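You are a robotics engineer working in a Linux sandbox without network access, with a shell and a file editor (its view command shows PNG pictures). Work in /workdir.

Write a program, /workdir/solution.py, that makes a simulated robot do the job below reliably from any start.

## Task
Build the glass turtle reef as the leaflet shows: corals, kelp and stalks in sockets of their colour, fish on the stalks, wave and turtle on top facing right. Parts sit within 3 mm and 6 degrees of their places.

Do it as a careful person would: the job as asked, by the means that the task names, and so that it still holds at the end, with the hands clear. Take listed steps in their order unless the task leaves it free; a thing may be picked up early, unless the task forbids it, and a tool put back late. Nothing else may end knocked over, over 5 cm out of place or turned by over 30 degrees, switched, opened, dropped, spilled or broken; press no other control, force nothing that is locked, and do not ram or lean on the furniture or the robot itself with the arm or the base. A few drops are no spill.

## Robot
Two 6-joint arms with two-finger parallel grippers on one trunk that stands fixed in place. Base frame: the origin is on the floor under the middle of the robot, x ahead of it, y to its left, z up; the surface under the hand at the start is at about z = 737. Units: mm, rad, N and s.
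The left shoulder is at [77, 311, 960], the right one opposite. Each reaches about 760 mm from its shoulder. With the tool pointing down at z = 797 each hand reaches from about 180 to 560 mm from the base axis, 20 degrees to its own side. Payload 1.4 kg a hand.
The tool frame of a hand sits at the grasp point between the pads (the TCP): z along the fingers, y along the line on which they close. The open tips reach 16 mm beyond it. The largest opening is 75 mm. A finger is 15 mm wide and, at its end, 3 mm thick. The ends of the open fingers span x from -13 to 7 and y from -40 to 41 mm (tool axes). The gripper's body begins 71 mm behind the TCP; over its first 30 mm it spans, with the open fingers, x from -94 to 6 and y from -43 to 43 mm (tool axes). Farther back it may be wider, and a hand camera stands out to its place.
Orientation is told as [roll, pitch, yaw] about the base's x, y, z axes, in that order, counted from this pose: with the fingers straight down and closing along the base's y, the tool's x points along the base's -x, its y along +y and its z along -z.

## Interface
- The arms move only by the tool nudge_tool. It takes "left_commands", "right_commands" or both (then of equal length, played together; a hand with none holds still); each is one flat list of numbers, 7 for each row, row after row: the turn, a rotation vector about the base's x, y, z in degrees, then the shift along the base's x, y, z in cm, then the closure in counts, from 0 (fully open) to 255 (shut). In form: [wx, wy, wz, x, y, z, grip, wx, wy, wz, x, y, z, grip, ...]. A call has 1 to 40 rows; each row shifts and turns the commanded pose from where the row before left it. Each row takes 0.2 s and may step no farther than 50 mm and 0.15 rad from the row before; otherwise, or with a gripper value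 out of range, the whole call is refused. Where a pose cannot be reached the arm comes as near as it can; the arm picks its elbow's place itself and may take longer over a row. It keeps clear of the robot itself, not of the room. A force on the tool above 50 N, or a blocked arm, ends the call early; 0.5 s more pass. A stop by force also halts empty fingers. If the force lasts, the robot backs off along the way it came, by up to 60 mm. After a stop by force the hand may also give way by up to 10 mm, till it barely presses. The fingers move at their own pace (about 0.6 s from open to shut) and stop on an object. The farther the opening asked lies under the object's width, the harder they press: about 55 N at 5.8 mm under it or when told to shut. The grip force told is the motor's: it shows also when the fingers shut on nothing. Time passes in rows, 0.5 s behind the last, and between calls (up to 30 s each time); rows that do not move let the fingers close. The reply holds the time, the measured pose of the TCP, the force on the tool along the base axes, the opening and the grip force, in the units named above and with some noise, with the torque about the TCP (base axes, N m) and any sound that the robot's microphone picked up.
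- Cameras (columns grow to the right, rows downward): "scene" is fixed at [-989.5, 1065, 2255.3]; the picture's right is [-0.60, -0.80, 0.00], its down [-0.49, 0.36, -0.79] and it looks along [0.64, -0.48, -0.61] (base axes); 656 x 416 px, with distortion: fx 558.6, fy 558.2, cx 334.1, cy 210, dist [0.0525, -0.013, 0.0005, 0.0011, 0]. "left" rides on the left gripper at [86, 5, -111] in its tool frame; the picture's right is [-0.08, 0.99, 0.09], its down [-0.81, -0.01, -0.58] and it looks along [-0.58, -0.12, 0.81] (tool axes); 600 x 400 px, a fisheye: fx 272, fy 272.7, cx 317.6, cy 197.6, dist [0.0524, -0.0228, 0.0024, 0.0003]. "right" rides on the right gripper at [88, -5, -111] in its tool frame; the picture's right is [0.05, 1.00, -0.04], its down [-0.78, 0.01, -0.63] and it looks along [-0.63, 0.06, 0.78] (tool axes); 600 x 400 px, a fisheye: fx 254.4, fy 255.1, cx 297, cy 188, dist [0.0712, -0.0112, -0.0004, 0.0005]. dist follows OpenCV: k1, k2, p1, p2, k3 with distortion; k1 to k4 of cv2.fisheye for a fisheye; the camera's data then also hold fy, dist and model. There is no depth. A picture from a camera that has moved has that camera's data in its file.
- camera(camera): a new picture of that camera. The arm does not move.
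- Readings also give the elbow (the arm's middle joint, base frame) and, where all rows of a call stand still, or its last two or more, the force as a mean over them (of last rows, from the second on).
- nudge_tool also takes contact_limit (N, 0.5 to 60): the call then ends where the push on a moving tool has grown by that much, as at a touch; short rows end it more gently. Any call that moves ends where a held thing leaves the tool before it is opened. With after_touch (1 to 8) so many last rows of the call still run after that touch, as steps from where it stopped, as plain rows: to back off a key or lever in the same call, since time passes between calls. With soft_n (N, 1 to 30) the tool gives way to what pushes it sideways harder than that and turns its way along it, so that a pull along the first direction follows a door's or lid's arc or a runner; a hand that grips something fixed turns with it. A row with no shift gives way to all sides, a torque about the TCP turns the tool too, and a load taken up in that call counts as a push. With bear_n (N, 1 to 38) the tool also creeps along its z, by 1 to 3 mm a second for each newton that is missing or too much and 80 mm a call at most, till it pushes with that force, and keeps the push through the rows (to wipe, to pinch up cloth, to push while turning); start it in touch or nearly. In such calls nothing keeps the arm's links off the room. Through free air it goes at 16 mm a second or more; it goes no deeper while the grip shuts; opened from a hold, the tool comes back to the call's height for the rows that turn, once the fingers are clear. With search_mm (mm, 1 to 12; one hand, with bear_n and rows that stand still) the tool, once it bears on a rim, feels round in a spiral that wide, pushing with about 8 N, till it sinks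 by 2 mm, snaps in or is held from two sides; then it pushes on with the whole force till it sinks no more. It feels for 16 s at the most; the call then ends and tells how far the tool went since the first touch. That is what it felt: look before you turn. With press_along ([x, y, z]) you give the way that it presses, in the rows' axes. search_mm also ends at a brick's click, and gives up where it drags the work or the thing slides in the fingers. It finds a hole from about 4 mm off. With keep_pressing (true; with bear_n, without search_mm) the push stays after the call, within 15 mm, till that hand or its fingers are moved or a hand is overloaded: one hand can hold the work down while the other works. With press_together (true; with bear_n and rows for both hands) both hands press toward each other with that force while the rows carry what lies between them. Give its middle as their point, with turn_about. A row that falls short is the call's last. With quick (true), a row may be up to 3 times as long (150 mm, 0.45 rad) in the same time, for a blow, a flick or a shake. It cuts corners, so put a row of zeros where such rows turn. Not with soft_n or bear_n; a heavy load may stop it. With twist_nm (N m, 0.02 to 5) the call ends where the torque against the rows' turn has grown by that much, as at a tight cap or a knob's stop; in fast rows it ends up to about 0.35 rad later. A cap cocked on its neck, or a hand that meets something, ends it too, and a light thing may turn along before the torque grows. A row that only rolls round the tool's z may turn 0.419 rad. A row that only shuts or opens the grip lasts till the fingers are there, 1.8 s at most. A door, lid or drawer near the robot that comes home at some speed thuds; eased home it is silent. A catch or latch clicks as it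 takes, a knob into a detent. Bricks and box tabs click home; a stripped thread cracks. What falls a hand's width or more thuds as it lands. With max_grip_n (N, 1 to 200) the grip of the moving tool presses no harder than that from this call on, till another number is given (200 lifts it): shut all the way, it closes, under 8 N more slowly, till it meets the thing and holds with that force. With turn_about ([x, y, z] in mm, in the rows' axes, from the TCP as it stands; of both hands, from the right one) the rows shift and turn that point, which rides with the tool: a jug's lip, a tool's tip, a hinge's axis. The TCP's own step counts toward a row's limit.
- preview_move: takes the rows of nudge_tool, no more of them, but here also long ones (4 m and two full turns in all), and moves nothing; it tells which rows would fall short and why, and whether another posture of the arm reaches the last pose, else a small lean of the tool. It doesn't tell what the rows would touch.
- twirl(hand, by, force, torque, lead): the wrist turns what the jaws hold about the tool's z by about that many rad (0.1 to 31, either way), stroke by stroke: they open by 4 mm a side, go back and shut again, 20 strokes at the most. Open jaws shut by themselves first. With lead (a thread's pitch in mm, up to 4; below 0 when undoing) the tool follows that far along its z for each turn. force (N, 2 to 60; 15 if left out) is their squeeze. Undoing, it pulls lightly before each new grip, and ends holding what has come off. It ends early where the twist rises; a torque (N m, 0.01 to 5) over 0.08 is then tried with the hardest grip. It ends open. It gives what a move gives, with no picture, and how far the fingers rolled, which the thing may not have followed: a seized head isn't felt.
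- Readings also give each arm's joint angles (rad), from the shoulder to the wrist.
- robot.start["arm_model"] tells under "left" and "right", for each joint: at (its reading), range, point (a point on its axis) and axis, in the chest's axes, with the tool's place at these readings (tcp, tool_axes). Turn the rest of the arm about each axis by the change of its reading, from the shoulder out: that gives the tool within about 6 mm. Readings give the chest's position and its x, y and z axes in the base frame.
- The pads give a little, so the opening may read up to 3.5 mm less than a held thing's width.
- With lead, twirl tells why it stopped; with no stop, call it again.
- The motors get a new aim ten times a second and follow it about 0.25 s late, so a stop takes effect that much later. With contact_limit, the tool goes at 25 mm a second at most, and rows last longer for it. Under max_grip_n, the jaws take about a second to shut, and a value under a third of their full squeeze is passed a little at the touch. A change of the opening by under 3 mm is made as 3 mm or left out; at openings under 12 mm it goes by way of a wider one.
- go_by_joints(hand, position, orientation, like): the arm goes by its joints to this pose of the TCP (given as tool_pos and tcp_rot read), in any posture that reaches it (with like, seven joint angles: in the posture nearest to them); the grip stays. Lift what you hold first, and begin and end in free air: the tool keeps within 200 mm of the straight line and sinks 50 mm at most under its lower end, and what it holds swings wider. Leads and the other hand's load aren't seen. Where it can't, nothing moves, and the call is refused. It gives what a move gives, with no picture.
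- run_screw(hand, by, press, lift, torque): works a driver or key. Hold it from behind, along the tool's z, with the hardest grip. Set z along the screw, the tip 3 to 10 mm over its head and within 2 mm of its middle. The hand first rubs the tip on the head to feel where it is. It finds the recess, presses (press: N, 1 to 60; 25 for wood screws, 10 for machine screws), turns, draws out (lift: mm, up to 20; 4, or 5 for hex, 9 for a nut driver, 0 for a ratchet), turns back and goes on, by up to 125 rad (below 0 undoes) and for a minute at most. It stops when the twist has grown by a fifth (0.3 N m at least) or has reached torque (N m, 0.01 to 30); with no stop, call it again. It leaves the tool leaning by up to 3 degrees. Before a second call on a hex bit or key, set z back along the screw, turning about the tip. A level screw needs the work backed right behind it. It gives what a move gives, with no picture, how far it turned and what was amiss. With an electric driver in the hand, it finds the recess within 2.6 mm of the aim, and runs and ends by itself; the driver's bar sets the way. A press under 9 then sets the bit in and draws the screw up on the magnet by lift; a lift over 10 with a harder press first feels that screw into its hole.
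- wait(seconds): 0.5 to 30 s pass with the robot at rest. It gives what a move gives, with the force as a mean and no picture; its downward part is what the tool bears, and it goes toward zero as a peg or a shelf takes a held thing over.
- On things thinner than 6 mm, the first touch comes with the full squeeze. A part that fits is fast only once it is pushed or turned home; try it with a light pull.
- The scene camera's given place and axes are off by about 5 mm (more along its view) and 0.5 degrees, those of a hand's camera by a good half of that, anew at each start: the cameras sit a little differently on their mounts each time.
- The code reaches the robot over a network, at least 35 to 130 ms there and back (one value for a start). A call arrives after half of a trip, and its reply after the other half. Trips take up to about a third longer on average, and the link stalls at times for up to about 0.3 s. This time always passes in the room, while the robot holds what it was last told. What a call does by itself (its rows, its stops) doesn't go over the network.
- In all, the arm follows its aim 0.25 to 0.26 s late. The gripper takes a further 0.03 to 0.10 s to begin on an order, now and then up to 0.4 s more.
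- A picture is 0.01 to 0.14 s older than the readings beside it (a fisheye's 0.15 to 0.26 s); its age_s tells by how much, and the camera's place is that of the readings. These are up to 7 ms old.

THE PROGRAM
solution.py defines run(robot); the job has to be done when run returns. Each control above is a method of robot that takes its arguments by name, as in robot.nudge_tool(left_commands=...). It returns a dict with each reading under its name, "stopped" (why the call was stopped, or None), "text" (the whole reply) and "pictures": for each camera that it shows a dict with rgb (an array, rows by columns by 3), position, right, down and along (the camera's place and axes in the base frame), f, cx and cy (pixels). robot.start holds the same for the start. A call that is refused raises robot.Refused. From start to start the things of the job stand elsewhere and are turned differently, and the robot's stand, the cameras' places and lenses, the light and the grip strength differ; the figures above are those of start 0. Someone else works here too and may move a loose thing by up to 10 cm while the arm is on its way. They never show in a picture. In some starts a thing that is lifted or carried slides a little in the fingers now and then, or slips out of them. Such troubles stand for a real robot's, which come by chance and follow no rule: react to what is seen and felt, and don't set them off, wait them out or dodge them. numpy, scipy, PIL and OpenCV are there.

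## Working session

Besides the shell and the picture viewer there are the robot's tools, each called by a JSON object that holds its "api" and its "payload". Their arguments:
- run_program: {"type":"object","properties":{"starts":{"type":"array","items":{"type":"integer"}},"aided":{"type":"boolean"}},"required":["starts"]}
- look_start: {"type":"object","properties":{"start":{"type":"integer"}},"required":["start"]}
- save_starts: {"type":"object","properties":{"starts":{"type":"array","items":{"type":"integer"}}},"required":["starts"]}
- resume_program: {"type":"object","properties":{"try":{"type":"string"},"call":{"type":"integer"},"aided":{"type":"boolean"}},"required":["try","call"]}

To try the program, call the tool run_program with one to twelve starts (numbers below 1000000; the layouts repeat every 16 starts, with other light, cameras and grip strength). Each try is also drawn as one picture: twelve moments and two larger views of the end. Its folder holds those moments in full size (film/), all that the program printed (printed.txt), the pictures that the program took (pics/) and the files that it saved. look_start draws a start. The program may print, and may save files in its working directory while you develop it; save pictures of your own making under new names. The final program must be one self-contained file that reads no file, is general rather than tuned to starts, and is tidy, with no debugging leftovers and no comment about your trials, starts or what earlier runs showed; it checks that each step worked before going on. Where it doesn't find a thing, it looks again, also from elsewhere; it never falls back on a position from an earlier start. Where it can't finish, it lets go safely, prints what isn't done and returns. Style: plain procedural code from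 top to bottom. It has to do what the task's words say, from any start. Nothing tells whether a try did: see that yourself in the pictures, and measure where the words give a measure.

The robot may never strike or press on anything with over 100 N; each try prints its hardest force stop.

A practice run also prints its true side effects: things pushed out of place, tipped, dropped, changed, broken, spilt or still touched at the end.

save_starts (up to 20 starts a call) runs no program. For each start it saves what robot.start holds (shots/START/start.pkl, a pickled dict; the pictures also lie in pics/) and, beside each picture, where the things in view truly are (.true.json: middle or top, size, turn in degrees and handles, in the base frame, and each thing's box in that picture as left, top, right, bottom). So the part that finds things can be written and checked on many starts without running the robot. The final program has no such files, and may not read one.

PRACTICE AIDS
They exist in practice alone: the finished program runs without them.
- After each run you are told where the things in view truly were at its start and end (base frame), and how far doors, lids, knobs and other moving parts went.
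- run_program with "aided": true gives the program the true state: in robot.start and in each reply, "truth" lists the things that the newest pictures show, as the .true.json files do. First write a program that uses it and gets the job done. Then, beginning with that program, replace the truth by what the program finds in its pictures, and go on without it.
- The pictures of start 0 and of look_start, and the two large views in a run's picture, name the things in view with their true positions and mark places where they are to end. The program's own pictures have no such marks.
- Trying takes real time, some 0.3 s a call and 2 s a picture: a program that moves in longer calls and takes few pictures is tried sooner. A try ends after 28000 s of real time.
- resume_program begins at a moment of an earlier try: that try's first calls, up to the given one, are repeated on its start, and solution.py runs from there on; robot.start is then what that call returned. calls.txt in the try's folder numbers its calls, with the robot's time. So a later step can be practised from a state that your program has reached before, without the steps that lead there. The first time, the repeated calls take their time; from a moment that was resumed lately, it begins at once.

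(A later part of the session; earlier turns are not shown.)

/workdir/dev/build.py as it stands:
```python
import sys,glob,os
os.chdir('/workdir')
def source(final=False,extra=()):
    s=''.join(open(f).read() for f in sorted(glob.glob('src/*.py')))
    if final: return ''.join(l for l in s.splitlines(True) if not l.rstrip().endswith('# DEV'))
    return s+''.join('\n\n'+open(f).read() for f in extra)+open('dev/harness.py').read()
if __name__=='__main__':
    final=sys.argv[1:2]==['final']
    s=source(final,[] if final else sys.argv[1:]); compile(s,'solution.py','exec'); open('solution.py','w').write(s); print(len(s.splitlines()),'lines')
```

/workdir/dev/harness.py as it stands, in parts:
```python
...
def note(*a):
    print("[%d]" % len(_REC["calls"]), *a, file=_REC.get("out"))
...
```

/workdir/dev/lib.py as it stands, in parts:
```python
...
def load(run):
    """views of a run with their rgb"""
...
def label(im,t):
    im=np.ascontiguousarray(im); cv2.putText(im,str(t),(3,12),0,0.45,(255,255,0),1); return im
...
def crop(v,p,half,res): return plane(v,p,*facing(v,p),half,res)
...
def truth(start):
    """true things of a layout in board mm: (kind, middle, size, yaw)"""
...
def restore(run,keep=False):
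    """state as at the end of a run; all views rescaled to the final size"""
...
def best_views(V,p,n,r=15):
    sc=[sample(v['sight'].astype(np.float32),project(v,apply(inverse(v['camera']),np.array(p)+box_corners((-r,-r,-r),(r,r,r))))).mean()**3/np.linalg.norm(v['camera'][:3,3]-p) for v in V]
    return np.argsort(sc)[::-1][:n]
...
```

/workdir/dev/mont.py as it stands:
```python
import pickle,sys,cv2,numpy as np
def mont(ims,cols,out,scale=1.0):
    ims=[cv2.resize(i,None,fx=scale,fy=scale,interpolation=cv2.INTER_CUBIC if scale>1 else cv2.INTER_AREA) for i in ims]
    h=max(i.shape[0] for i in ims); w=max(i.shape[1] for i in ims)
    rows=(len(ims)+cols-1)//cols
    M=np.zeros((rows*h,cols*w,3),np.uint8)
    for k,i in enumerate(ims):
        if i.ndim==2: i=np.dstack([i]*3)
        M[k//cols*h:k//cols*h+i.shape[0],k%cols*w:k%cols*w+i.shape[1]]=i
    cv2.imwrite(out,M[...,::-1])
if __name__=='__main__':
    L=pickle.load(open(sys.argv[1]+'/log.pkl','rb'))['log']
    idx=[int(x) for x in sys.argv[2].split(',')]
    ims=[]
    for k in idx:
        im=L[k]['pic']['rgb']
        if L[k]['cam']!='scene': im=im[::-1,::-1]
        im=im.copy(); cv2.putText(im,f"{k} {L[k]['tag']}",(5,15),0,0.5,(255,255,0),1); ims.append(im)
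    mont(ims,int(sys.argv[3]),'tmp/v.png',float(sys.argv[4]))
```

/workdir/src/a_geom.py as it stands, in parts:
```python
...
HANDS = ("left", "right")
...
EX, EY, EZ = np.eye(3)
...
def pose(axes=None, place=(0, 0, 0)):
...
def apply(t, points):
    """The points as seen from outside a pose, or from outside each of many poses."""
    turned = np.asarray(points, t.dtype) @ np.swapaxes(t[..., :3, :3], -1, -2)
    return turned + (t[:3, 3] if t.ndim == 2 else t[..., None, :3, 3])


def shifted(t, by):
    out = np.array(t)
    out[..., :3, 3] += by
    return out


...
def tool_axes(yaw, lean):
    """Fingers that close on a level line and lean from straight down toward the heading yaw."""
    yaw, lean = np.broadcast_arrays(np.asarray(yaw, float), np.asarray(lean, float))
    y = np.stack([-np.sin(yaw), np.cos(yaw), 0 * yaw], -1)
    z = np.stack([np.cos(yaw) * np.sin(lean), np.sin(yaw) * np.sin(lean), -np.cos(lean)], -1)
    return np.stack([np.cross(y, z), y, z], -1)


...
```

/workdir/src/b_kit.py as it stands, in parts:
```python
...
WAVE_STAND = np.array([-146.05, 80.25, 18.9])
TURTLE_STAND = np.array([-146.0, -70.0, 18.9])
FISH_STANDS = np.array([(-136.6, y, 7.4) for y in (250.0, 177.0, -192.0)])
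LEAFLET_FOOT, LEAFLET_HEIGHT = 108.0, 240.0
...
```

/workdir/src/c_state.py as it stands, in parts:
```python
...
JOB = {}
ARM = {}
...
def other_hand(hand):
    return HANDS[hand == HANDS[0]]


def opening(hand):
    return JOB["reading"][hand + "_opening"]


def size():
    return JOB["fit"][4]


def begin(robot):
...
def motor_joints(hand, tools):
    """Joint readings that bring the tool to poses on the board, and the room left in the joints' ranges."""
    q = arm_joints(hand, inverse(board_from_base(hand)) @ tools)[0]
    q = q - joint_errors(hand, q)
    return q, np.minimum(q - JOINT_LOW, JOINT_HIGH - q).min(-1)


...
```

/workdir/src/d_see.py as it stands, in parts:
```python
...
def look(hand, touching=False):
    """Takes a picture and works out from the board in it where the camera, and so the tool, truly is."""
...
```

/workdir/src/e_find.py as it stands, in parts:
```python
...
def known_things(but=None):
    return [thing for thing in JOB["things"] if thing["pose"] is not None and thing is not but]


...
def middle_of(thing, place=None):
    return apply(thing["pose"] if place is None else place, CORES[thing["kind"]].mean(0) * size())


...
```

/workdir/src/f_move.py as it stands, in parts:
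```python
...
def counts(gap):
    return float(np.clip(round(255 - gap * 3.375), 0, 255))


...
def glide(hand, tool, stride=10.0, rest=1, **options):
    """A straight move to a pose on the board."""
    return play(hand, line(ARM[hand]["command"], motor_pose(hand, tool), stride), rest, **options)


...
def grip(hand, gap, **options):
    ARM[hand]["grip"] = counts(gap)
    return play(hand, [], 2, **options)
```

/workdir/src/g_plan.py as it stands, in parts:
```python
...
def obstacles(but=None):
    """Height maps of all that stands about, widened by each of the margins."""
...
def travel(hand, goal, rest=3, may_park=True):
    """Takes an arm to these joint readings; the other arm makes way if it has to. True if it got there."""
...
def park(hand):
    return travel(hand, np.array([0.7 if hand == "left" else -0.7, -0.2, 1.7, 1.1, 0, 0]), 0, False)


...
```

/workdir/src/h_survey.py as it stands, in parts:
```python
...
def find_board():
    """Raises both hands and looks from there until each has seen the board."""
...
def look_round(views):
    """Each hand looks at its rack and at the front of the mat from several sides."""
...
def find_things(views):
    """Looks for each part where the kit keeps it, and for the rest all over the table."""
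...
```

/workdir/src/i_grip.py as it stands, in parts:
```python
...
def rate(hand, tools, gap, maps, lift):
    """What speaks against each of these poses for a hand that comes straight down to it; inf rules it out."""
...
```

View /workdir/tmp/m.png

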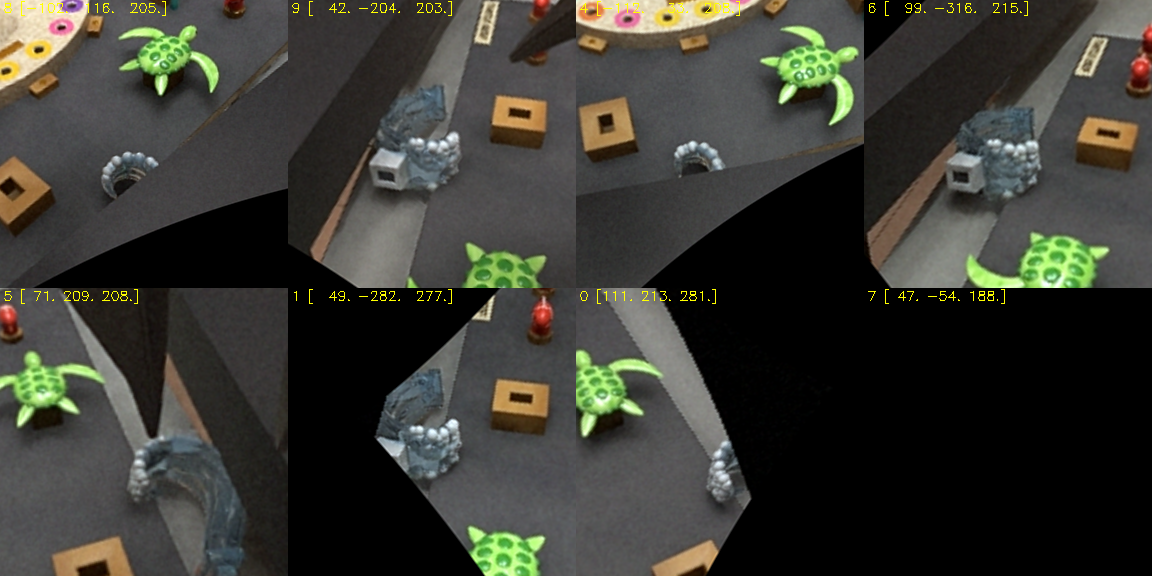

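{"api": "run_program", "payload": {"starts": [25,22]}}

```text
start 25: the program ran to its end; ended at 792 s after 596 calls; force stops 1, the hardest at 68 N; side effects: the hand isn't clear of reef kelp; picture: runs/014_start25/film.png
truly, at the start (base frame, mm): brain coral middle [484.0, -139.0, 785.0], turned -105.0 degrees; anemone middle [347.0, 333.0, 787.0], turned 107.0 degrees; tube sponge middle [346.0, 382.0, 789.0], turned 5.0 degrees; fish stalk middle [418.0, -140.0, 795.0], turned -40.0 degrees; staghorn coral middle [412.0, 383.0, 790.0], turned 50.0 degrees; kelp frond middle [353.0, -141.0, 800.0], turned 25.0 degrees; tube sponge middle [478.0, 285.0, 789.0], turned 163.0 degrees; fish stalk middle [417.0, -41.0, 795.0], turned 124.0 degrees; staghorn coral middle [348.0, 284.0, 790.0], turned -108.0 degrees; kelp frond middle [418.0, -91.0, 800.0], turned 165.0 degrees; tube sponge middle [413.0, 284.0, 789.0], turned -159.0 degrees; fish stalk middle [352.0, -42.0, 795.0], turned -131.0 degrees; staghorn coral middle [482.0, -41.0, 790.0], turned 112.0 degrees; anemone middle [412.0, 334.0, 787.0], turned -106.0 degrees; brain coral middle [477.0, 384.0, 785.0], turned 122.0 degrees; little fish middle [277.0, 369.0, 782.0], turned -89.0 degrees
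truly, at the end (base frame, mm): brain coral middle [484.0, -139.0, 785.0], turned -105.0 degrees; anemone middle [347.0, 334.0, 787.0], turned 106.0 degrees; tube sponge middle [348.0, 383.0, 789.0], turned -7.0 degrees; fish stalk middle [418.0, -140.0, 795.0], turned -40.0 degrees; staghorn coral middle [412.0, 383.0, 790.0], turned 50.0 degrees; kelp frond middle [353.0, -140.0, 800.0], turned 25.0 degrees; tube sponge middle [478.0, 285.0, 789.0], turned 163.0 degrees; fish stalk middle [417.0, -41.0, 795.0], turned 124.0 degrees; staghorn coral middle [348.0, 284.0, 790.0], turned -108.0 degrees; kelp frond middle [418.0, -91.0, 800.0], turned 165.0 degrees; tube sponge middle [413.0, 284.0, 789.0], turned -159.0 degrees; fish stalk middle [352.0, -42.0, 795.0], turned -131.0 degrees; staghorn coral middle [482.0, -41.0, 790.0], turned 112.0 degrees; anemone middle [413.0, 334.0, 787.0], turned -106.0 degrees; brain coral middle [477.0, 384.0, 785.0], turned 122.0 degrees; little fish middle [255.0, 375.0, 769.0], turned -89.0 degrees

start 22: the program ran to its end; ended at 52 s after 22 calls; force stops 0; side effects: none; picture: runs/014_start22/film.png
truly, at the start (base frame, mm): brain coral middle [523.0, 110.0, 769.0], turned 65.0 degrees; anemone middle [459.0, 122.0, 771.0], turned -122.0 degrees; tube sponge middle [377.0, 37.0, 773.0], turned -145.0 degrees; fish stalk middle [364.0, -390.0, 779.0], turned 23.0 degrees; staghorn coral middle [300.0, -379.0, 774.0], turned -80.0 degrees; kelp frond middle [395.0, 134.0, 784.0], turned 79.0 degrees; tube sponge middle [441.0, 25.0, 773.0], turned 169.0 degrees; fish stalk middle [394.0, -277.0, 776.0], turned 101.0 degrees; staghorn coral middle [445.0, -306.0, 774.0], turned 148.0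 degrees; kelp frond middle [386.0, 86.0, 784.0], turned 63.0 degrees; tube sponge middle [372.0, -343.0, 773.0], turned 146.0 degrees; fish stalk middle [318.0, -282.0, 779.0], turned -46.0 degrees; staghorn coral middle [505.0, 14.0, 774.0], turned -119.0 degrees; anemone middle [427.0, -402.0, 771.0], turned 0.0 degrees; brain coral middle [450.0, 74.0, 769.0], turned -94.0 degrees; little fish middle [324.0, 135.0, 765.0], turned -101.0 degrees
truly, at the end (base frame, mm): brain coral middle [523.0, 110.0, 769.0], turned 65.0 degrees; anemone middle [459.0, 122.0, 771.0], turned -122.0 degrees; tube sponge middle [377.0, 37.0, 773.0], turned -145.0 degrees; fish stalk middle [364.0, -390.0, 779.0], turned 23.0 degrees; staghorn coral middle [300.0, -379.0, 774.0], turned -80.0 degrees; kelp frond middle [395.0, 134.0, 784.0], turned 79.0 degrees; tube sponge middle [441.0, 25.0, 773.0], turned 169.0 degrees; fish stalk middle [394.0, -277.0, 776.0], turned 101.0 degrees; staghorn coral middle [445.0, -306.0, 774.0], turned 148.0 degrees; kelp frond middle [386.0, 86.0, 784.0], turned 63.0 degrees; tube sponge middle [372.0, -343.0, 773.0], turned 146.0 degrees; fish stalk middle [318.0, -282.0, 779.0], turned -46.0 degrees; staghorn coral middle [505.0, 14.0, 774.0], turned -119.0 degrees; anemone middle [427.0, -402.0, 771.0], turned 0.0 degrees; brain coral middle [450.0, 74.0, 769.0], turned -94.0 degrees; little fish middle [324.0, 135.0, 765.0], turned -101.0 degrees
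```

```bash
cd /workdir; grep -E "FEEL|force|Force|stopped" runs/014_start25/notes.txt | cut -c1-330; tail -2 runs/014_start25/notes.txt; echo; tail -34 runs/014_start22/notes.txt | head -20 | cut -c1-200; grep -n "FEEL anemone" runs/014_start25/notes.txt | cut -c1-20
```

```text
[56] FEEL anemone 0 [(38, 16.0), (33, 19.7), (27, (19.9, 19.5, 60.2)), (15, 18.7)]
[57] FEEL brain 0 no
[90] FEEL staghorn 0 [(44, 16.8), (38, 17.8), (31, 18.1), (23, (18.1, 18.1, 58.4)), (15, 17.2)]
[129] FEEL staghorn 0.8 [(44, 17.2), (38, 18.1), (31, 18.5), (23, (18.5, 18.3, 57.2)), (15, 17.6)]
[177] FEEL staghorn 1.6 [(44, 17.0), (38, 17.8), (31, 18.3), (23, (18.3, 18.1, 59.9)), (15, 17.2)]
[220] FEEL staghorn 2.4 [(44, 17.0), (38, 18.1), (31, 18.5), (23, (18.5, 18.3, 58.5)), (15, 17.6)]
[258] FEEL sponge 0 [(42, 8.2), (35, 16.2), (27, (16.4, 16.4, 58.0)), (15, 16.4)]
[294] FEEL sponge 0.8 [(42, 8.0), (35, 16.2), (27, (16.2, 16.2, 60.1)), (15, 16.6)]
[335] FEEL sponge 1.6 [(42, 8.2), (35, 15.5), (27, (15.5, 15.5, 59.7)), (15, 16.6)]
[374] FEEL sponge 2.4 [(42, 8.0), (35, 15.8), (27, (15.8, 15.3, 59.7)), (15, 16.6)]
[409] FEEL kelp 0 [(60, 13.2), (50, 14.7), (40, 15.1), (30, 14.9), (23, (14.9, 14.7, 55.6)), (15, 15.8)]
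[468] FEEL kelp 0.8 [(60, 13.7), (50, 14.7), (40, 14.9), (30, 14.7), (23, (14.7, 14.5, 56.7)), (15, 15.8)]
[510] FEEL kelp 1.6 [(60, 13.2), (50, 14.7), (40, 14.7), (30, 14.9), (23, (14.7, 14.7, 56.0)), (15, 15.8)]
[563] FEEL kelp 2.4 [(60, 13.2), (50, 14.7), (40, 14.7), (30, 14.9), (23, (15.1, 14.7, 60.3)), (15, 15.8)]
[564] FEEL stalk 0 no
[585]  move left 3 at [-147.71  247.5    39.49] lag [ 3.1 -1.6 -4.3] 1.4 F [-1.7, -0.1, 0.5] gap 0.0 41.0 stopped in row 2 (left hand): the force on the tool passed its limit at 68 N (the readings are from after the stop); the commanded pose is now the measured one {'stops so far': '1, the hardest at 68 N'}
[595] FEEL fish 0 [(22, 0.0), (12, (24.4, 0.0, 41.0)), (3, 18.5)]
[596] 0.9834357735527366
[596] real 862 s cpu 15 s

[20] route right 0 1.9 19 [5 5]
[21]  move right 22 at [-143.06  -74.81  178.74] lag [-1.44  0.36  0.56] 0.7 F [0.3, -0.1, -0.2] gap 34.7 0.0  
[22] look right 528/599  [ 0.   -0.1   0.01 -0.26 -0.42  0.47] 
[22] seat right [ 1.18  1.71 -1.26] kin [ 2.92  1.25 -1.5 ] bloom 0.40 272 0.35
[22] anemone [-1.43 -1.44 -1.45 -1.1  -1.43 -1.43 -1.39 -0.8  -1.45 -0.73 -1.42  0.77  0.74 -1.44 -1.45 -1.44 -1.43 -1.43]
[22] brain [-1.43 -1.43 -1.43 -1.45 -1.27 -1.39 -1.43 -1.44 -1.44 -1.43  0.46 -1.42 -1.43 -1.44 -1.45 -1.44 -1.42  0.5 ]
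[22] staghorn [ 0.63 -1.26 -1.45 -1.45 -1.43 -1.43 -1.44 -1.44 -1.43 -1.43 -1.43 -1.41 -1.42 -1.44  0.58  0.67 -1.43 -1.43]
[22] sponge [-1.43 -1.44 -1.45  0.67 -1.36 -1.43 -1.43  0.36 -1.45  0.42 -1.43 -1.43 -1.4  -1.44 -1.45 -1.44 -1.43 -1.43]
[22] stalk [-1.43 -1.36  0.04 -1.44 -1.42 -1.42  0.56 -1.43 -1.45 -1.43 -1.44 -1.43 -1.43 -1.45 -1.45 -1.44 -1.43 -1.43]
[22] kelp [-1.43 -1.42 -1.18 -1.41  0.67  0.84 -1.39 -1.44 -1.45 -1.43 -1.44 -1.43 -1.43 -1.44 -1.44 -1.44 -1.43 -1.43]
[22] home fish 0.84 [-0.06  0.04  1.16  0.1   0.64  0.32]
[22] home fish 0.81 [-0.1  -0.01  0.94  0.19  2.33  0.44]
[22] home fish 0.71 [-0.12  0.14 -1.82  0.58  2.17  0.13]
[22] home turtle 0.65 [ 0.58  0.91 -0.18 -0.12 -0.5   0.22]
[22]    guess -0.9 0.17 [-0.29 -0.5  -0.82]
[22] search wave [-208.35  117.1    16.83] share 0.17 [-207.14  144.14   57.56] up [-0.29 -0.5  -0.82] x [-0.71 -0.46  0.54]
[22] FEEL anemone 0 no
[22] FEEL brain 0 no
[22] FEEL staghorn 0 no
[22] FEEL staghorn 0.8 no
105:[56] FEEL anemon
```

```bash
cd /workdir; awk '/search wave/{f=1} f{print; if(/FEEL anemone/) exit}' runs/014_start25/notes.txt | cut -c1-170 | head -70
```

```text
[22] search wave [-112.5  110.3   21.9] share 0.34 [-131.27  157.44    9.37] up [ 0.48 -0.85  0.22] x [ 0.81  0.34 -0.47]
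[22] route left 0 1.3 13 [5 5]
[23]  move left 16 at [-65.22 211.7   74.97] lag [ 0.41 -0.   -0.75] 0.5 F [-0.7, -0.1, 0.0] gap 31.5 0.1  
[24] look left 411/501  [ 0.1  -0.04  0.1  -0.72  0.06  0.64] 
[25]  move left 5 at [-64.96 211.45  57.41] lag [ 0.18  0.08 -0.56] 0.5 F [0.6, 0.0, 1.1] gap 31.5 0.1  
[25]   settle [ 0.03  0.05 -0.6 ]
[26]  move left 3 at [-65.37 211.44  57.73] lag [ 0.58  0.08 -0.86] 0.3 F [2.2, -0.2, 3.0] gap 16.0 12.5  
[27]  move left 3 at [-64.87 211.57  56.86] lag [ 0.08 -0.02 -0.06] 0.2 F [-1.4, 0.7, 1.1] gap 31.9 0.1  
[28]  move left 2 at [-65.68 211.21  52.04] lag [ 0.88  0.31 -0.19] 0.2 F [-0.3, 1.1, -0.6] gap 31.9 0.0  
[28]   settle [ 0.75  0.29 -0.15]
[29]  move left 2 at [-65.49 210.95  51.51] lag [1.2  0.72 0.2 ] 0.3 F [-1.5, 0.6, 1.0] gap 31.9 0.0  
[29]   settle [0.56 0.55 0.38]
[30]  move left 2 at [-65.01 211.06  52.01] lag [ 1.2   0.3  -0.04] 0.3 F [-1.7, -0.2, 0.9] gap 31.9 0.0  
[30]   settle [ 0.08  0.43 -0.12]
[31]  move left 2 at [-65.01 211.06  52.01] lag [ 1.25  0.6  -0.12] 0.3 F [-1.8, 0.0, -0.3] gap 31.9 0.1  
[31]   settle [ 0.08  0.43 -0.12]
[32]  move left 2 at [-65.01 211.06  52.01] lag [ 1.3   0.91 -0.21] 0.3 F [-1.4, 0.0, 0.0] gap 31.9 0.0  
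[32]   settle [ 0.08  0.43 -0.12]
[33]  move left 2 at [-65.01 211.06  52.01] lag [ 1.36  1.21 -0.29] 0.3 F [-1.2, -0.8, 0.5] gap 31.9 0.1  
[33]   settle [ 0.08  0.43 -0.12]
[34]  move left 2 at [-64.4  211.54  52.24] lag [ 0.81  1.12 -0.57] 0.3 F [-1.3, -0.6, -0.4] gap 31.9 0.1  
[35]  move left 3 at [-63.69 212.12  52.27] lag [ 0.11  0.42 -0.57] 0.1 F [-0.3, 1.4, 0.3] gap 19.7 11.6  
[36]  move left 3 at [-63.68 212.22  52.17] lag [ 0.11  0.32 -0.47] 0.1 F [0.0, 0.0, 0.5] gap 31.7 0.1  
[37]  move left 3 at [-64.38 211.85  47.98] lag [-0.42 -0.39 -2.  ] 0.1 F [-0.7, -0.9, 0.6] gap 31.7 0.0  
[37]   settle [-0.55 -0.35 -1.99]
[38]  move left 2 at [-65.28 211.76  46.18] lag [ 0.08 -0.54 -1.59] 0.1 F [-0.2, 0.5, 1.0] gap 31.7 0.0  
[38]   settle [ 0.35 -0.26 -0.19]
[39]  move left 2 at [-65.28 211.76  46.18] lag [ 0.33 -0.72 -1.73] 0.1 F [0.0, 0.3, 1.0] gap 31.7 0.1  
[39]   settle [ 0.35 -0.26 -0.19]
[40]  move left 2 at [-65.28 211.76  46.18] lag [ 0.58 -0.9  -1.86] 0.1 F [-1.3, -0.4, 1.0] gap 31.7 0.0  
[40]   settle [ 0.35 -0.26 -0.19]
[41]  move left 2 at [-65.3  211.76  44.98] lag [ 0.82 -0.78 -0.8 ] 0.2 F [-0.9, -0.7, 1.0] gap 31.7 0.0  
[41]   settle [ 0.38 -0.26  1.01]
[42]  move left 2 at [-65.3  211.76  44.98] lag [ 1.1  -0.96 -0.1 ] 0.2 F [-1.6, -0.2, 0.4] gap 31.7 0.1  
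[42]   settle [ 0.38 -0.26  1.01]
[43]  move left 2 at [-64.19 211.07  45.59] lag [ 0.27 -0.73  0.01] 0.2 F [-1.7, -0.2, 0.6] gap 31.7 0.2  
[44]  move left 3 at [-64.2  210.8   45.68] lag [ 0.27 -0.43 -0.09] 0.1 F [-0.3, 0.0, -0.2] gap 19.9 7.1  
[45] look left 360/445  [ 0.1  -0.02  0.06 -0.04 -0.41 -0.09] 
[46]  move left 3 at [-64.05 210.31  45.32] lag [ 0.27 -0.63 -0.09] 0.1 F [-0.6, 0.1, 0.1] gap 19.5 60.2  
[47]  move left 3 at [-63.87 209.96  45.12] lag [ 0.07 -0.13  0.11] 0.2 F [-0.6, 0.0, 0.3] gap 31.5 0.0  
[48]  move left 3 at [-64.78 211.05  35.44] lag [ 0.    0.15 -1.28] 0.1 F [0.0, -0.3, 1.1] gap 31.5 0.0  
[48]   settle [-0.14  0.45 -1.26]
[49]  move left 2 at [-65.23 211.02  34.54] lag [ 0.29  0.96 -1.26] 0.1 F [-0.4, 0.3, 0.6] gap 31.5 0.0  
[49]   settle [ 0.3   0.48 -0.36]
[50]  move left 2 at [-65.01 211.04  34.04] lag [ 0.3   1.1  -1.02] 0.1 F [0.0, -0.5, 1.1] gap 31.5 0.0  
[50]   settle [0.09 0.46 0.14]
[51]  move left 2 at [-64.98 211.15  34.04] lag [ 0.36  1.12 -0.92] 0.2 F [-1.2, -0.4, 0.5] gap 31.5 0.1  
[51]   settle [0.06 0.35 0.14]
[52]  move left 2 at [-64.98 211.15  34.04] lag [ 0.4   1.37 -0.83] 0.2 F [-0.4, 0.4, 0.2] gap 31.5 0.1  
[52]   settle [0.06 0.35 0.14]
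[53]  move left 2 at [-64.98 211.15  34.04] lag [ 0.44  1.61 -0.73] 0.2 F [-0.7, -0.1, 0.7] gap 31.5 0.1  
[53]   settle [0.06 0.35 0.14]
[54]  move left 2 at [-65.76 212.08  33.63] lag [ 1.28  0.86 -0.24] 0.2 F [1.0, -0.1, 0.7] gap 31.5 0.1  
[55]  move left 3 at [-64.95 212.69  33.54] lag [ 0.48  0.26 -0.14] 0.2 F [0.7, -0.6, 1.4] gap 18.7 11.8  
[56]  move left 3 at [-64.96 212.69  33.54] lag [ 0.48  0.36 -0.14] 0.2 F [-0.3, 0.7, 0.5] gap 31.7 0.1  
[56] FEEL anemone 0 [(38, 16.0), (33, 19.7), (27, (19.9, 19.5, 60.2)), (15, 18.7)]
```

```bash
cd /workdir; awk '/FEEL stalk/{f=1} f{print}' runs/014_start25/notes.txt | grep -v settle | cut -c1-150 | head -40; python3 - <<'E'
exec(open('dev/lib.py').read())
T,s=truth(25); print(s)
seen=set()
for k,c,t in T:
    if k not in seen: seen.add(k); print(k,c,{a:b for a,b in t.items() if a not in('name','centre')})
R=restore(25,True); V=R['views']; v=V[-1]; p=apply(v['tool'],[0,0,10])
ims=[crop(V[-2],np.array([-134,246,20.]),40,5),crop(v,p,40,5)]
mont(ims,2,'tmp/m.png')
E
```

```text
[564] FEEL stalk 0 no
[564] route left 1 1.3 13 [5 5]
[565]  move left 16 at [-136.12  247.47   62.7 ] lag [ 1.67 -0.87 -1.35] 0.4 F [0.3, -0.3, 0.9] gap 31.5 0.1  
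[566] look left 157/226  [-0.16 -0.15  0.05  0.55  0.18 -0.27] 
[567]  move left 4 at [-136.77  246.96   45.1 ] lag [ 2.42 -0.69 -0.93] 0.3 F [-1.7, -0.3, 0.8] gap 31.5 0.0  
[568]  move left 2 at [-135.54  246.86   44.23] lag [ 2.7  -0.92 -0.67] 0.4 F [-1.8, 0.2, 0.1] gap 31.5 0.1  
[569]  move left 2 at [-134.07  246.87   44.27] lag [ 1.93 -1.39 -0.7 ] 0.3 F [-1.5, 0.1, -0.3] gap 31.5 0.1  
[570]  move left 2 at [-134.12  246.37   44.27] lag [ 1.73 -1.38 -0.75] 0.3 F [0.5, 0.2, 0.4] gap 31.5 0.0  
[571]  move left 2 at [-134.12  246.37   44.27] lag [ 1.47 -1.5  -0.8 ] 0.3 F [0.8, -0.6, -1.0] gap 31.5 0.1  
[572]  move left 2 at [-134.12  246.37   44.27] lag [ 1.2  -1.63 -0.84] 0.3 F [1.1, 0.6, 0.4] gap 31.5 0.0  
[573]  move left 2 at [-134.91  245.64   44.15] lag [ 1.74 -1.05 -0.79] 0.4 F [1.2, 0.1, -1.2] gap 31.5 0.1  
[574]  move left 3 at [-134.52  247.54   46.16] lag [ 1.34 -3.25 -2.89] 0.8 F [0.5, 0.0, 4.8] gap 0.0 17.1  
[575]  move left 3 at [-133.43  246.46   45.4 ] lag [ 0.14 -1.85 -1.89] 0.7 F [-0.7, 0.8, 0.3] gap 31.9 0.1  
[576]  move left 3 at [-142.18  247.4    36.16] lag [ 7.88 -1.3  -2.21] 1.6 F [-0.8, -0.6, 1.9] gap 32.1 0.4  
[577]  move left 2 at [-142.9   247.04   33.78] lag [11.47 -1.14 -1.2 ] 2.1 F [-4.1, -0.3, 1.2] gap 32.1 1.0  
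[578]  move left 2 at [-141.97  247.1    34.42] lag [13.58 -2.02 -1.62] 2.7 F [-2.7, -0.2, 1.6] gap 32.1 1.2  
[579]  move left 2 at [-141.6   246.43   34.16] lag [16.18 -1.74 -1.49] 3.2 F [-3.6, 0.3, 1.5] gap 32.1 1.4  
[580]  move left 2 at [-140.81  245.53   34.63] lag [18.38 -1.1  -1.99] 3.7 F [-5.1, 0.5, 2.3] gap 32.3 2.1  
[581]  move left 2 at [-140.43  245.56   34.77] lag [21.08 -1.02 -2.51] 4.3 F [-4.1, -1.1, 3.6] gap 32.3 1.8  
[582]  move left 2 at [-140.29  245.57   34.12] lag [23.97 -0.57 -2.22] 4.9 F [-5.9, -1.0, 2.6] gap 32.3 2.0  
[583]  move left 3 at [-142.95  245.46   35.47] lag [26.67 -0.87 -3.82] 5.5 F [-3.2, -0.9, 7.1] gap 24.4 8.6  
[584] look left 155/209  [ 0.01  0.21  0.21 -1.3   0.6  -0.12] 
[585]  move left 3 at [-147.71  247.5    39.49] lag [ 3.1 -1.6 -4.3] 1.4 F [-1.7, -0.1, 0.5] gap 0.0 41.0 stopped in row 2 (left hand): the force on t
[586]  move left 3 at [-146.55  247.57   39.42] lag [-1.2  0.3  0.2] 0.3 F [-0.9, -0.3, 0.3] gap 31.9 0.0  {'stops so far': '1, the hardest at 68 N'}
[587]  move left 5 at [-135.92  248.23   27.77] lag [ 1.52 -2.06 -2.41] 1.1 F [0.3, -1.7, 11.3] gap 31.9 0.1  {'stops so far': '1, the hardest at 68 N
[588]  move left 2 at [-136.06  248.92   27.24] lag [ 2.51 -3.99 -3.6 ] 1.5 F [1.3, -2.1, 17.9] gap 31.9 0.7  {'stops so far': '1, the hardest at 68 N
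[589]  move left 2 at [-135.92  248.65   27.02] lag [ 3.49 -5.7  -4.62] 1.9 F [-1.0, -1.3, 16.9] gap 31.9 0.3  {'stops so far': '1, the hardest at 68 
[590]  move left 2 at [-135.68  248.45   26.8 ] lag [ 4.19 -7.32 -5.59] 2.7 F [-0.1, -1.1, 19.5] gap 32.1 0.2  {'stops so far': '1, the hardest at 68 
[591]  move left 2 at [-135.62  248.38   26.51] lag [ 4.91 -8.9  -6.3 ] 3.4 F [-0.1, -1.3, 21.3] gap 32.1 0.1  {'stops so far': '1, the hardest at 68 
[592]  move left 2 at [-135.56  248.52   26.35] lag [  5.59 -10.63  -6.91] 3.9 F [0.1, -2.3, 24.8] gap 32.1 0.2  {'stops so far': '1, the hardest at 6
[593]  move left 2 at [-135.3   248.05   26.29] lag [  6.03 -11.86  -7.5 ] 4.3 F [-0.8, -2.5, 23.9] gap 32.1 0.6  {'stops so far': '1, the hardest at 
[594]  move left 3 at [-140.72  249.59   25.67] lag [ 11.43 -13.36  -7.2 ] 5.5 F [-0.7, -1.6, 24.0] gap 18.5 9.4  {'stops so far': '1, the hardest at 
[595]  move left 3 at [-135.47  249.6    26.02] lag [  6.13 -13.36  -7.3 ] 5.1 F [0.4, -1.2, 20.3] gap 31.5 0.1  {'stops so far': '1, the hardest at 6
[595] FEEL fish 0 [(22, 0.0), (12, (24.4, 0.0, 41.0)), (3, 18.5)]
[596]  move left 6 at [-132.34  247.1    60.12] lag [-2.04 -0.95  1.33] 0.8 F [-0.6, -0.1, -1.1] gap 31.5 0.1  {'stops so far': '1, the hardest at 68 
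[596] 0.9834357735527366
[596] real 862 s cpu 15 s
0.9875263466867747
brain [  65.55 -261.33   23.35] {'size': [22.0, 22.0, 38.0], 'yaw': -105.0, 'tilt': 0, 'foot_top_z': [766.0, 804.0], 'box': [69, 224, 82, 239]}
anemone [-65.14 212.46  25.35] {'size': [21.0, 21.0, 42.0], 'yaw': 107.0, 'tilt': 0, 'foot_top_z': [766.0, 808.0], 'box': [308, 120, 325, 140]}
sponge [-65.49 261.47  27.35] {'size': [18.0, 17.0, 46.0], 'yaw': 5.0, 'tilt': 0, 'foot_top_z': [766.0, 812.0], 'box': [343, 116, 360, 137]}
stalk [  -0.46 -261.45   33.35] {'size': [7.0, 7.0, 61.0], 'yaw': -40.0, 'tilt': 0, 'foot_top_z': [764.0, 826.0], 'box': [46, 200, 64, 222]}
staghorn [ -0.48 261.6   28.35] {'size': [20.0, 20.0, 47.0], 'yaw': 50.0, 'tilt': 0, 'foot_top_z': [766.0, 814.0], 'box': [344, 156, 360, 170]}
kelp [ -65.47 -261.58   38.35] {'size': [17.0, 17.0, 68.0], 'yaw': 25.0, 'tilt': 0, 'foot_top_z': [766.0, 834.0], 'box': [24, 170, 47, 198]}
fish [-134.66  249.39   20.35] {'size': [33.0, 15.0, 25.0], 'yaw': -89.0, 'tilt': 0, 'foot_top_z': [769.0, 794.0], 'box': [327, 66, 354, 81]}
```

View /workdir/tmp/m.png

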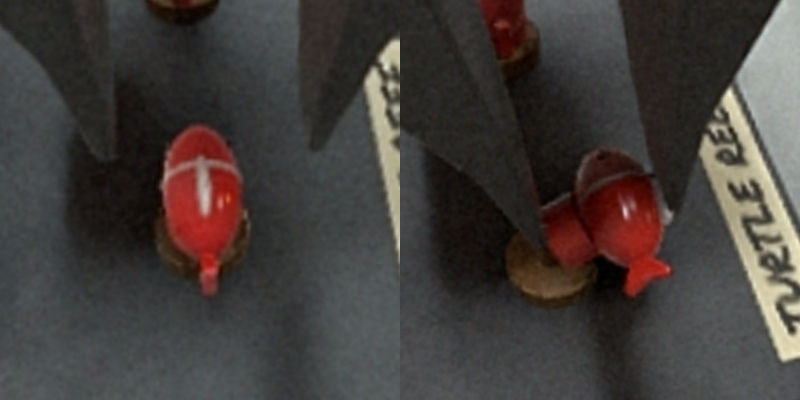

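```bash
cd /workdir
cat > dev/t4.py <<'E'
exec(open('dev/lib.py').read())
ims=[]
R=restore('runs/011_start39',True); V=R['views']
for k,half,res in (('fish',25,5),('turtle',52,2.4)):
    ts=[t for t in known_things() if t['kind']==k]; t=min(ts,key=lambda t:t['pose'][0,3]+.1*abs(t['pose'][1,3])); p=middle_of(t)
    print(k,t['pose'])
    ims+=[label(crop(V[i],p,half,res)[:250,:250],str(i)+' '+str((V[i]['camera'][:3,3]-p).round())) for i in best_views(V,p,5,20)]
R=restore('runs/011_start27',True); V=R['views']
for k,half,res in (('fish',25,5),('turtle',52,2.4)):
    ts=[t for t in known_things() if t['kind']==k]; t=min(ts,key=lambda t:t['pose'][0,3]+.1*abs(t['pose'][1,3])); p=middle_of(t)
    if k=='fish': p=np.array([-137,179,8.])*size()
    ims+=[label(crop(V[i],p,half,res)[:250,:250],str(i)+' '+str((V[i]['camera'][:3,3]-p).round())) for i in best_views(V,p,5,20)]
mont(ims,5,'tmp/m.png')
E
python3 dev/t4.py
```

```text
Traceback (most recent call last):
  File "/workdir/dev/t4.py", line 5, in <module>
    ts=[t for t in known_things() if t['kind']==k]; t=min(ts,key=lambda t:t['pose'][0,3]+.1*abs(t['pose'][1,3])); p=middle_of(t)
                                                      ~~~^^^^^^^^^^^^^^^^^^^^^^^^^^^^^^^^^^^^^^^^^^^^^^^^^^^^^^^
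ValueError: min() iterable argument is empty
```

View /workdir/tmp/m.png

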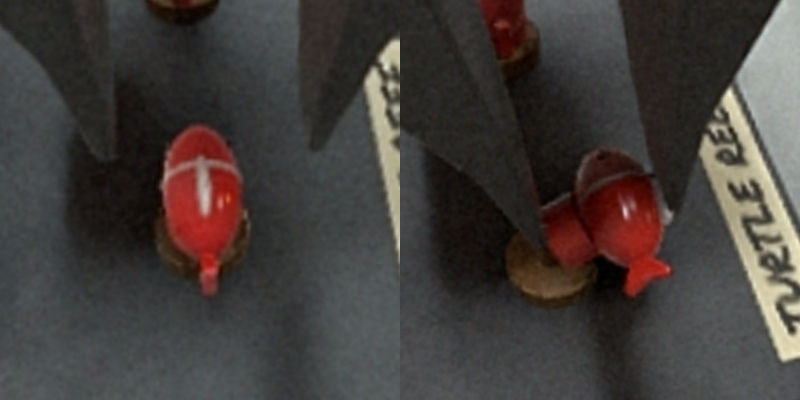

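```bash
cd /workdir; cat > dev/t4.py <<'E'
exec(open('dev/lib.py').read())
ims=[]
for run,items in (('runs/011_start39',[(FISH_STANDS[2]+EZ*10,25,5),(TURTLE_STAND+EZ*5,52,2.4)]),('runs/011_start27',[(np.array([-137,179,8.]),25,5),(np.array([-87,210,8.]),25,5)])):
  R=restore(run,True); V=R['views']
  for p,half,res in items:
    p=p*size()
    ims+=[label(crop(V[i],p,half,res)[:250,:250],str(i)+' '+str((V[i]['camera'][:3,3]-p).round())) for i in best_views(V,p,5,20)]
mont(ims,5,'tmp/m.png')
E
python3 dev/t4.py
```

```text
(no output)
```

View /workdir/tmp/m.png

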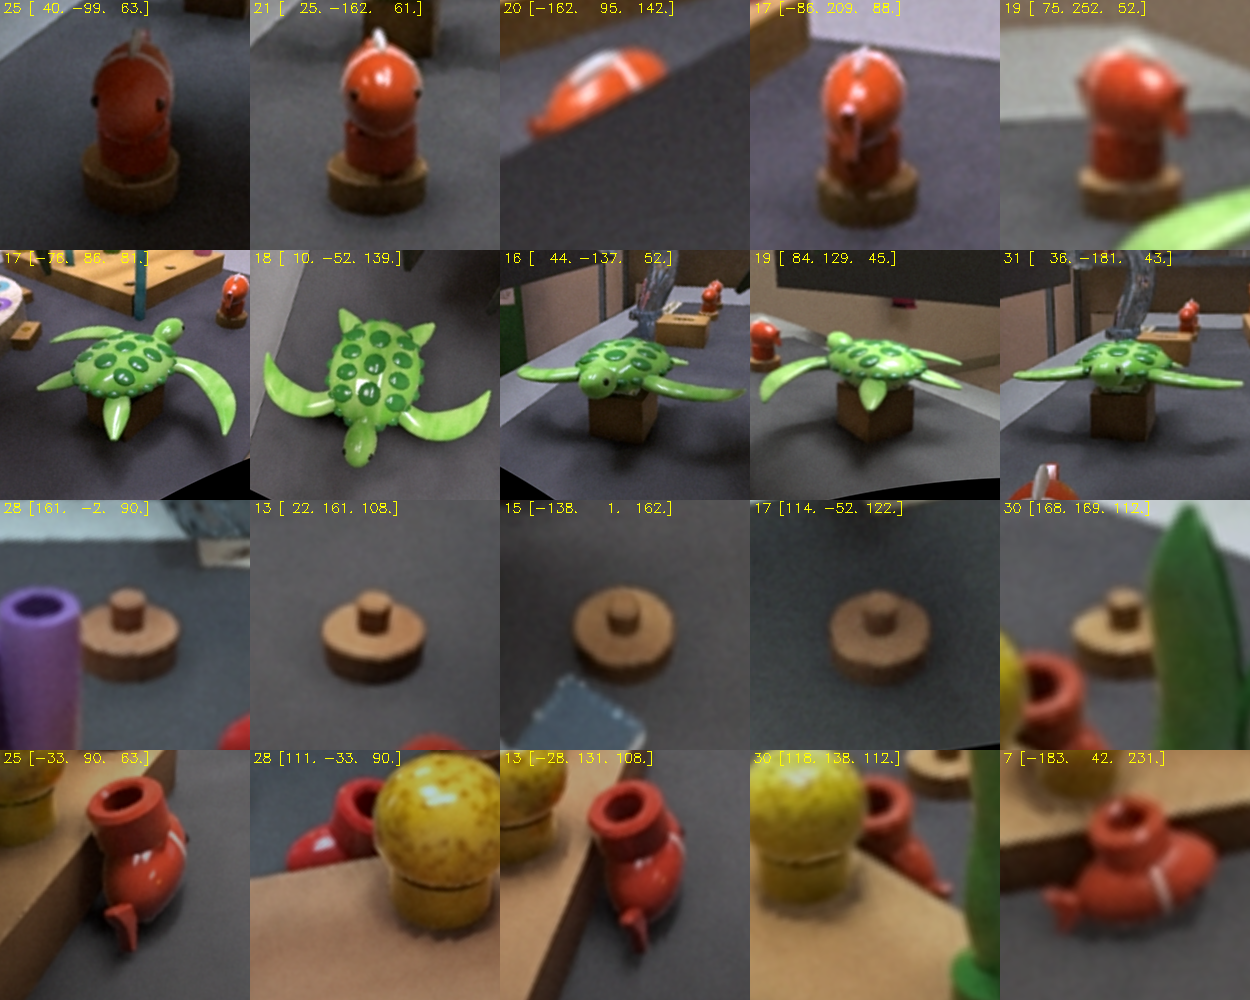

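```bash
cd /workdir; sed -i 's/for y in (250.0, 177.0, -192.0)/for y in (250.3, 179.2, -189.8)/; s/FISH_STANDS = np.array(\[(-136.6/FISH_STANDS = np.array([(-136.3/; s/TURTLE_STAND = np.array(\[-146.0, -70.0/TURTLE_STAND = np.array([-146.0, -70.6/' src/b_kit.py
cat > dev/x_feel.py <<'E'
def run(robot):
    begin(robot)
    JOB['things']=[dict(kind=k,pose=None,hand=None) for k,n in dict(anemone=2,brain=2,staghorn=3,sponge=3,stalk=3,kelp=2,fish=3,wave=1,turtle=1).items() for _ in range(n)]
    find_things(look_round(find_board()))
    mode=int(JOB['fit'][1]>60)
    if mode==0:
      for hand in HANDS:
        park(other_hand(hand)); maps=obstacles()
        for lean in (0,.5,.8,-.5):
            P=np.array([(x,y,32.) for x in (-170,-140,-110) for y in range(-260,261,20)])
            T=pose(tool_axes(np.arange(12)[:,None]*np.pi/6,lean),P).reshape(-1,4,4); c=rate(hand,T,10,[m+12 for m in maps],30)
            if not np.isfinite(c.min()): note('FEEL mat no',lean); continue
            T=T[c.argmin()]; ARM[hand]['grip']=counts(10)
            if not travel(hand,motor_joints(hand,T)[0]): continue
            look(hand); out=[]
            for z in (14,11,8):
                glide(hand,shifted(T,EZ*(z-32)),5); v=look(hand,True); out.append((round(v['tool'][2,3],1),round(np.degrees(np.arcsin(-v['tool'][2,0])),1),JOB['reading'][hand+'_wrist_force'][2],v['located']))
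            note('FEEL mat',hand,lean,out); glide(hand,shifted(T,EZ*20))
      return
    for k,yaws,tips,gap in (('fish',(0,1.57,.8),(3,10),45),('turtle',(0,1.57,.6,1.0),(24,17,10),72),('stalk',(0,),(40,),25),('brain',(0,),(15,),35)):
      for t in sorted([t for t in known_things() if t['kind']==k],key=lambda t:t['pose'][0,3]-t['pose'][1,3])[:1]:
        p=t['pose'][:3,3]; hand='left'; maps=obstacles(t)
        for yaw in yaws:
            T=pose(t['pose'][:3,:3]@tool_axes([yaw,yaw+np.pi],0),p+EZ*(tips[-1]*size()+15)); c=rate(hand,shifted(T,EZ*8),gap,maps,30)
            if not np.isfinite(c.min()): note('FEEL',k,yaw,'no'); continue
            T=T[c.argmin()]; top=shifted(T,EZ*35); ARM[hand]['grip']=counts(gap)
            if not travel(hand,motor_joints(hand,top)[0]): continue
            look(hand); out=[]
            for z in tips:
                G=shifted(T,EZ*(z-tips[-1])*size()); glide(hand,G,6); f=JOB['reading'][hand+'_wrist_force']; grip(hand,0,max_grip_n=8); a=opening(hand)
                look(hand,True); out.append((z,a,f)); grip(hand,gap)
            note('FEEL',k,yaw,out); glide(hand,top)
    note(size())
E
python3 dev/build.py dev/x_feel.py; python3 -c "
import json;[print(k,[round(x,2) for x in v]) for k,v in json.load(open('dev/boards.json')).items()]"
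```

```text
1268 lines
0 [514.86, 76.51, 0.23, 1.02]
1 [438.58, 49.15, 0.01, 0.98]
2 [443.2, -2.34, 0.06, 0.99]
3 [451.62, 67.47, 0.03, 1.01]
4 [488.21, 198.1, 0.17, 0.99]
6 [411.27, -134.32, -0.18, 0.98]
7 [421.93, -136.14, -0.18, 1.01]
8 [537.46, -69.43, -0.14, 1.01]
9 [414.97, 121.43, 0.01, 0.99]
10 [544.76, 2.71, 0.01, 1.06]
11 [426.94, -0.89, 0.03, 1.0]
12 [530.8, 105.91, 0.21, 1.01]
13 [408.46, 36.27, 0.09, 1.03]
14 [408.79, -70.31, -0.07, 1.03]
15 [518.57, 151.49, 0.07, 1.03]
21 [449.77, -144.39, -0.23, 0.99]
```

{"api": "run_program", "payload": {"starts": [25,17]}}

```text
start 25: the program ran to its end; ended at 237 s after 123 calls; force stops 0; side effects: the hand isn't clear of reef stalk; picture: runs/015_start25/film.png
truly, at the start (base frame, mm): brain coral middle [484.0, -139.0, 785.0], turned -105.0 degrees; anemone middle [347.0, 333.0, 787.0], turned 107.0 degrees; tube sponge middle [346.0, 382.0, 789.0], turned 5.0 degrees; fish stalk middle [418.0, -140.0, 795.0], turned -40.0 degrees; staghorn coral middle [412.0, 383.0, 790.0], turned 50.0 degrees; kelp frond middle [353.0, -141.0, 800.0], turned 25.0 degrees; tube sponge middle [478.0, 285.0, 789.0], turned 163.0 degrees; fish stalk middle [417.0, -41.0, 795.0], turned 124.0 degrees; staghorn coral middle [348.0, 284.0, 790.0], turned -108.0 degrees; kelp frond middle [418.0, -91.0, 800.0], turned 165.0 degrees; tube sponge middle [413.0, 284.0, 789.0], turned -159.0 degrees; fish stalk middle [352.0, -42.0, 795.0], turned -131.0 degrees; staghorn coral middle [482.0, -41.0, 790.0], turned 112.0 degrees; anemone middle [412.0, 334.0, 787.0], turned -106.0 degrees; brain coral middle [477.0, 384.0, 785.0], turned 122.0 degrees; little fish middle [277.0, 369.0, 782.0],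 turned -89.0 degrees
truly, at the end (base frame, mm): brain coral middle [484.0, -139.0, 785.0], turned -105.0 degrees; anemone middle [347.0, 333.0, 787.0], turned 107.0 degrees; tube sponge middle [346.0, 382.0, 789.0], turned 5.0 degrees; fish stalk middle [418.0, -140.0, 795.0], turned -40.0 degrees; kelp frond middle [353.0, -141.0, 800.0], turned 25.0 degrees; tube sponge middle [478.0, 285.0, 789.0], turned 163.0 degrees; fish stalk middle [417.0, -41.0, 795.0], turned 124.0 degrees; kelp frond middle [418.0, -91.0, 800.0], turned 165.0 degrees; tube sponge middle [413.0, 284.0, 789.0], turned -159.0 degrees; fish stalk middle [352.0, -42.0, 795.0], turned -130.0 degrees; staghorn coral middle [482.0, -41.0, 790.0], turned 112.0 degrees; anemone middle [412.0, 334.0, 787.0], turned -106.0 degrees; brain coral middle [477.0, 384.0, 785.0], turned 122.0 degrees; little fish middle [276.0, 370.0, 782.0], turned -73.0 degrees; little fish middle [278.0, 300.0, 782.0], turned -89.0 degrees; little fish middle [282.0, -63.0, 782.0], turned -90.0 degrees

start 17: the program ran to its end; ended at 182 s after 98 calls; force stops 0; side effects: none; picture: runs/015_start17/film.png
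truly, at the start (base frame, mm): brain coral middle [506.0, -209.0, 781.0], turned 161.0 degrees; anemone middle [501.0, 212.0, 783.0], turned 122.0 degrees; tube sponge middle [505.0, -112.0, 785.0], turned -31.0 degrees; fish stalk middle [444.0, -231.0, 788.0], turned 149.0 degrees; staghorn coral middle [437.0, 210.0, 786.0], turned -123.0 degrees; kelp frond middle [371.0, 308.0, 796.0], turned 36.0 degrees; tube sponge middle [372.0, 259.0, 785.0], turned 69.0 degrees; fish stalk middle [438.0, -87.0, 788.0], turned 49.0 degrees; staghorn coral middle [500.0, 309.0, 786.0], turned -28.0 degrees; kelp frond middle [372.0, 210.0, 796.0], turned 154.0 degrees; tube sponge middle [441.0, -162.0, 785.0], turned 26.0 degrees; fish stalk middle [376.0, -113.0, 791.0], turned 30.0 degrees; staghorn coral middle [436.0, 309.0, 786.0], turned 160.0 degrees; anemone middle [436.0, 260.0, 783.0], turned 40.0 degrees; brain coral middle [377.0, -211.0, 781.0], turned 28.0 degrees; little fish middle [302.0, 295.0, 778.0], turned -89.0 degrees
truly, at the end (base frame, mm): brain coral middle [506.0, -210.0, 781.0], turned 161.0 degrees; anemone middle [501.0, 212.0, 783.0], turned 122.0 degrees; tube sponge middle [505.0, -112.0, 785.0], turned -31.0 degrees; fish stalk middle [444.0, -231.0, 788.0], turned 149.0 degrees; staghorn coral middle [437.0, 210.0, 786.0], turned -123.0 degrees; kelp frond middle [371.0, 308.0, 796.0], turned 36.0 degrees; tube sponge middle [372.0, 259.0, 785.0], turned 69.0 degrees; fish stalk middle [438.0, -87.0, 788.0], turned 49.0 degrees; staghorn coral middle [500.0, 309.0, 786.0], turned -28.0 degrees; kelp frond middle [372.0, 210.0, 796.0], turned 154.0 degrees; tube sponge middle [441.0, -162.0, 785.0], turned 26.0 degrees; fish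 stalk middle [376.0, -113.0, 791.0], turned 30.0 degrees; staghorn coral middle [436.0, 309.0, 786.0], turned 160.0 degrees; anemone middle [436.0, 260.0, 783.0], turned 40.0 degrees; brain coral middle [377.0, -211.0, 781.0], turned 28.0 degrees; little fish middle [302.0, 295.0, 778.0], turned -89.0 degrees
```

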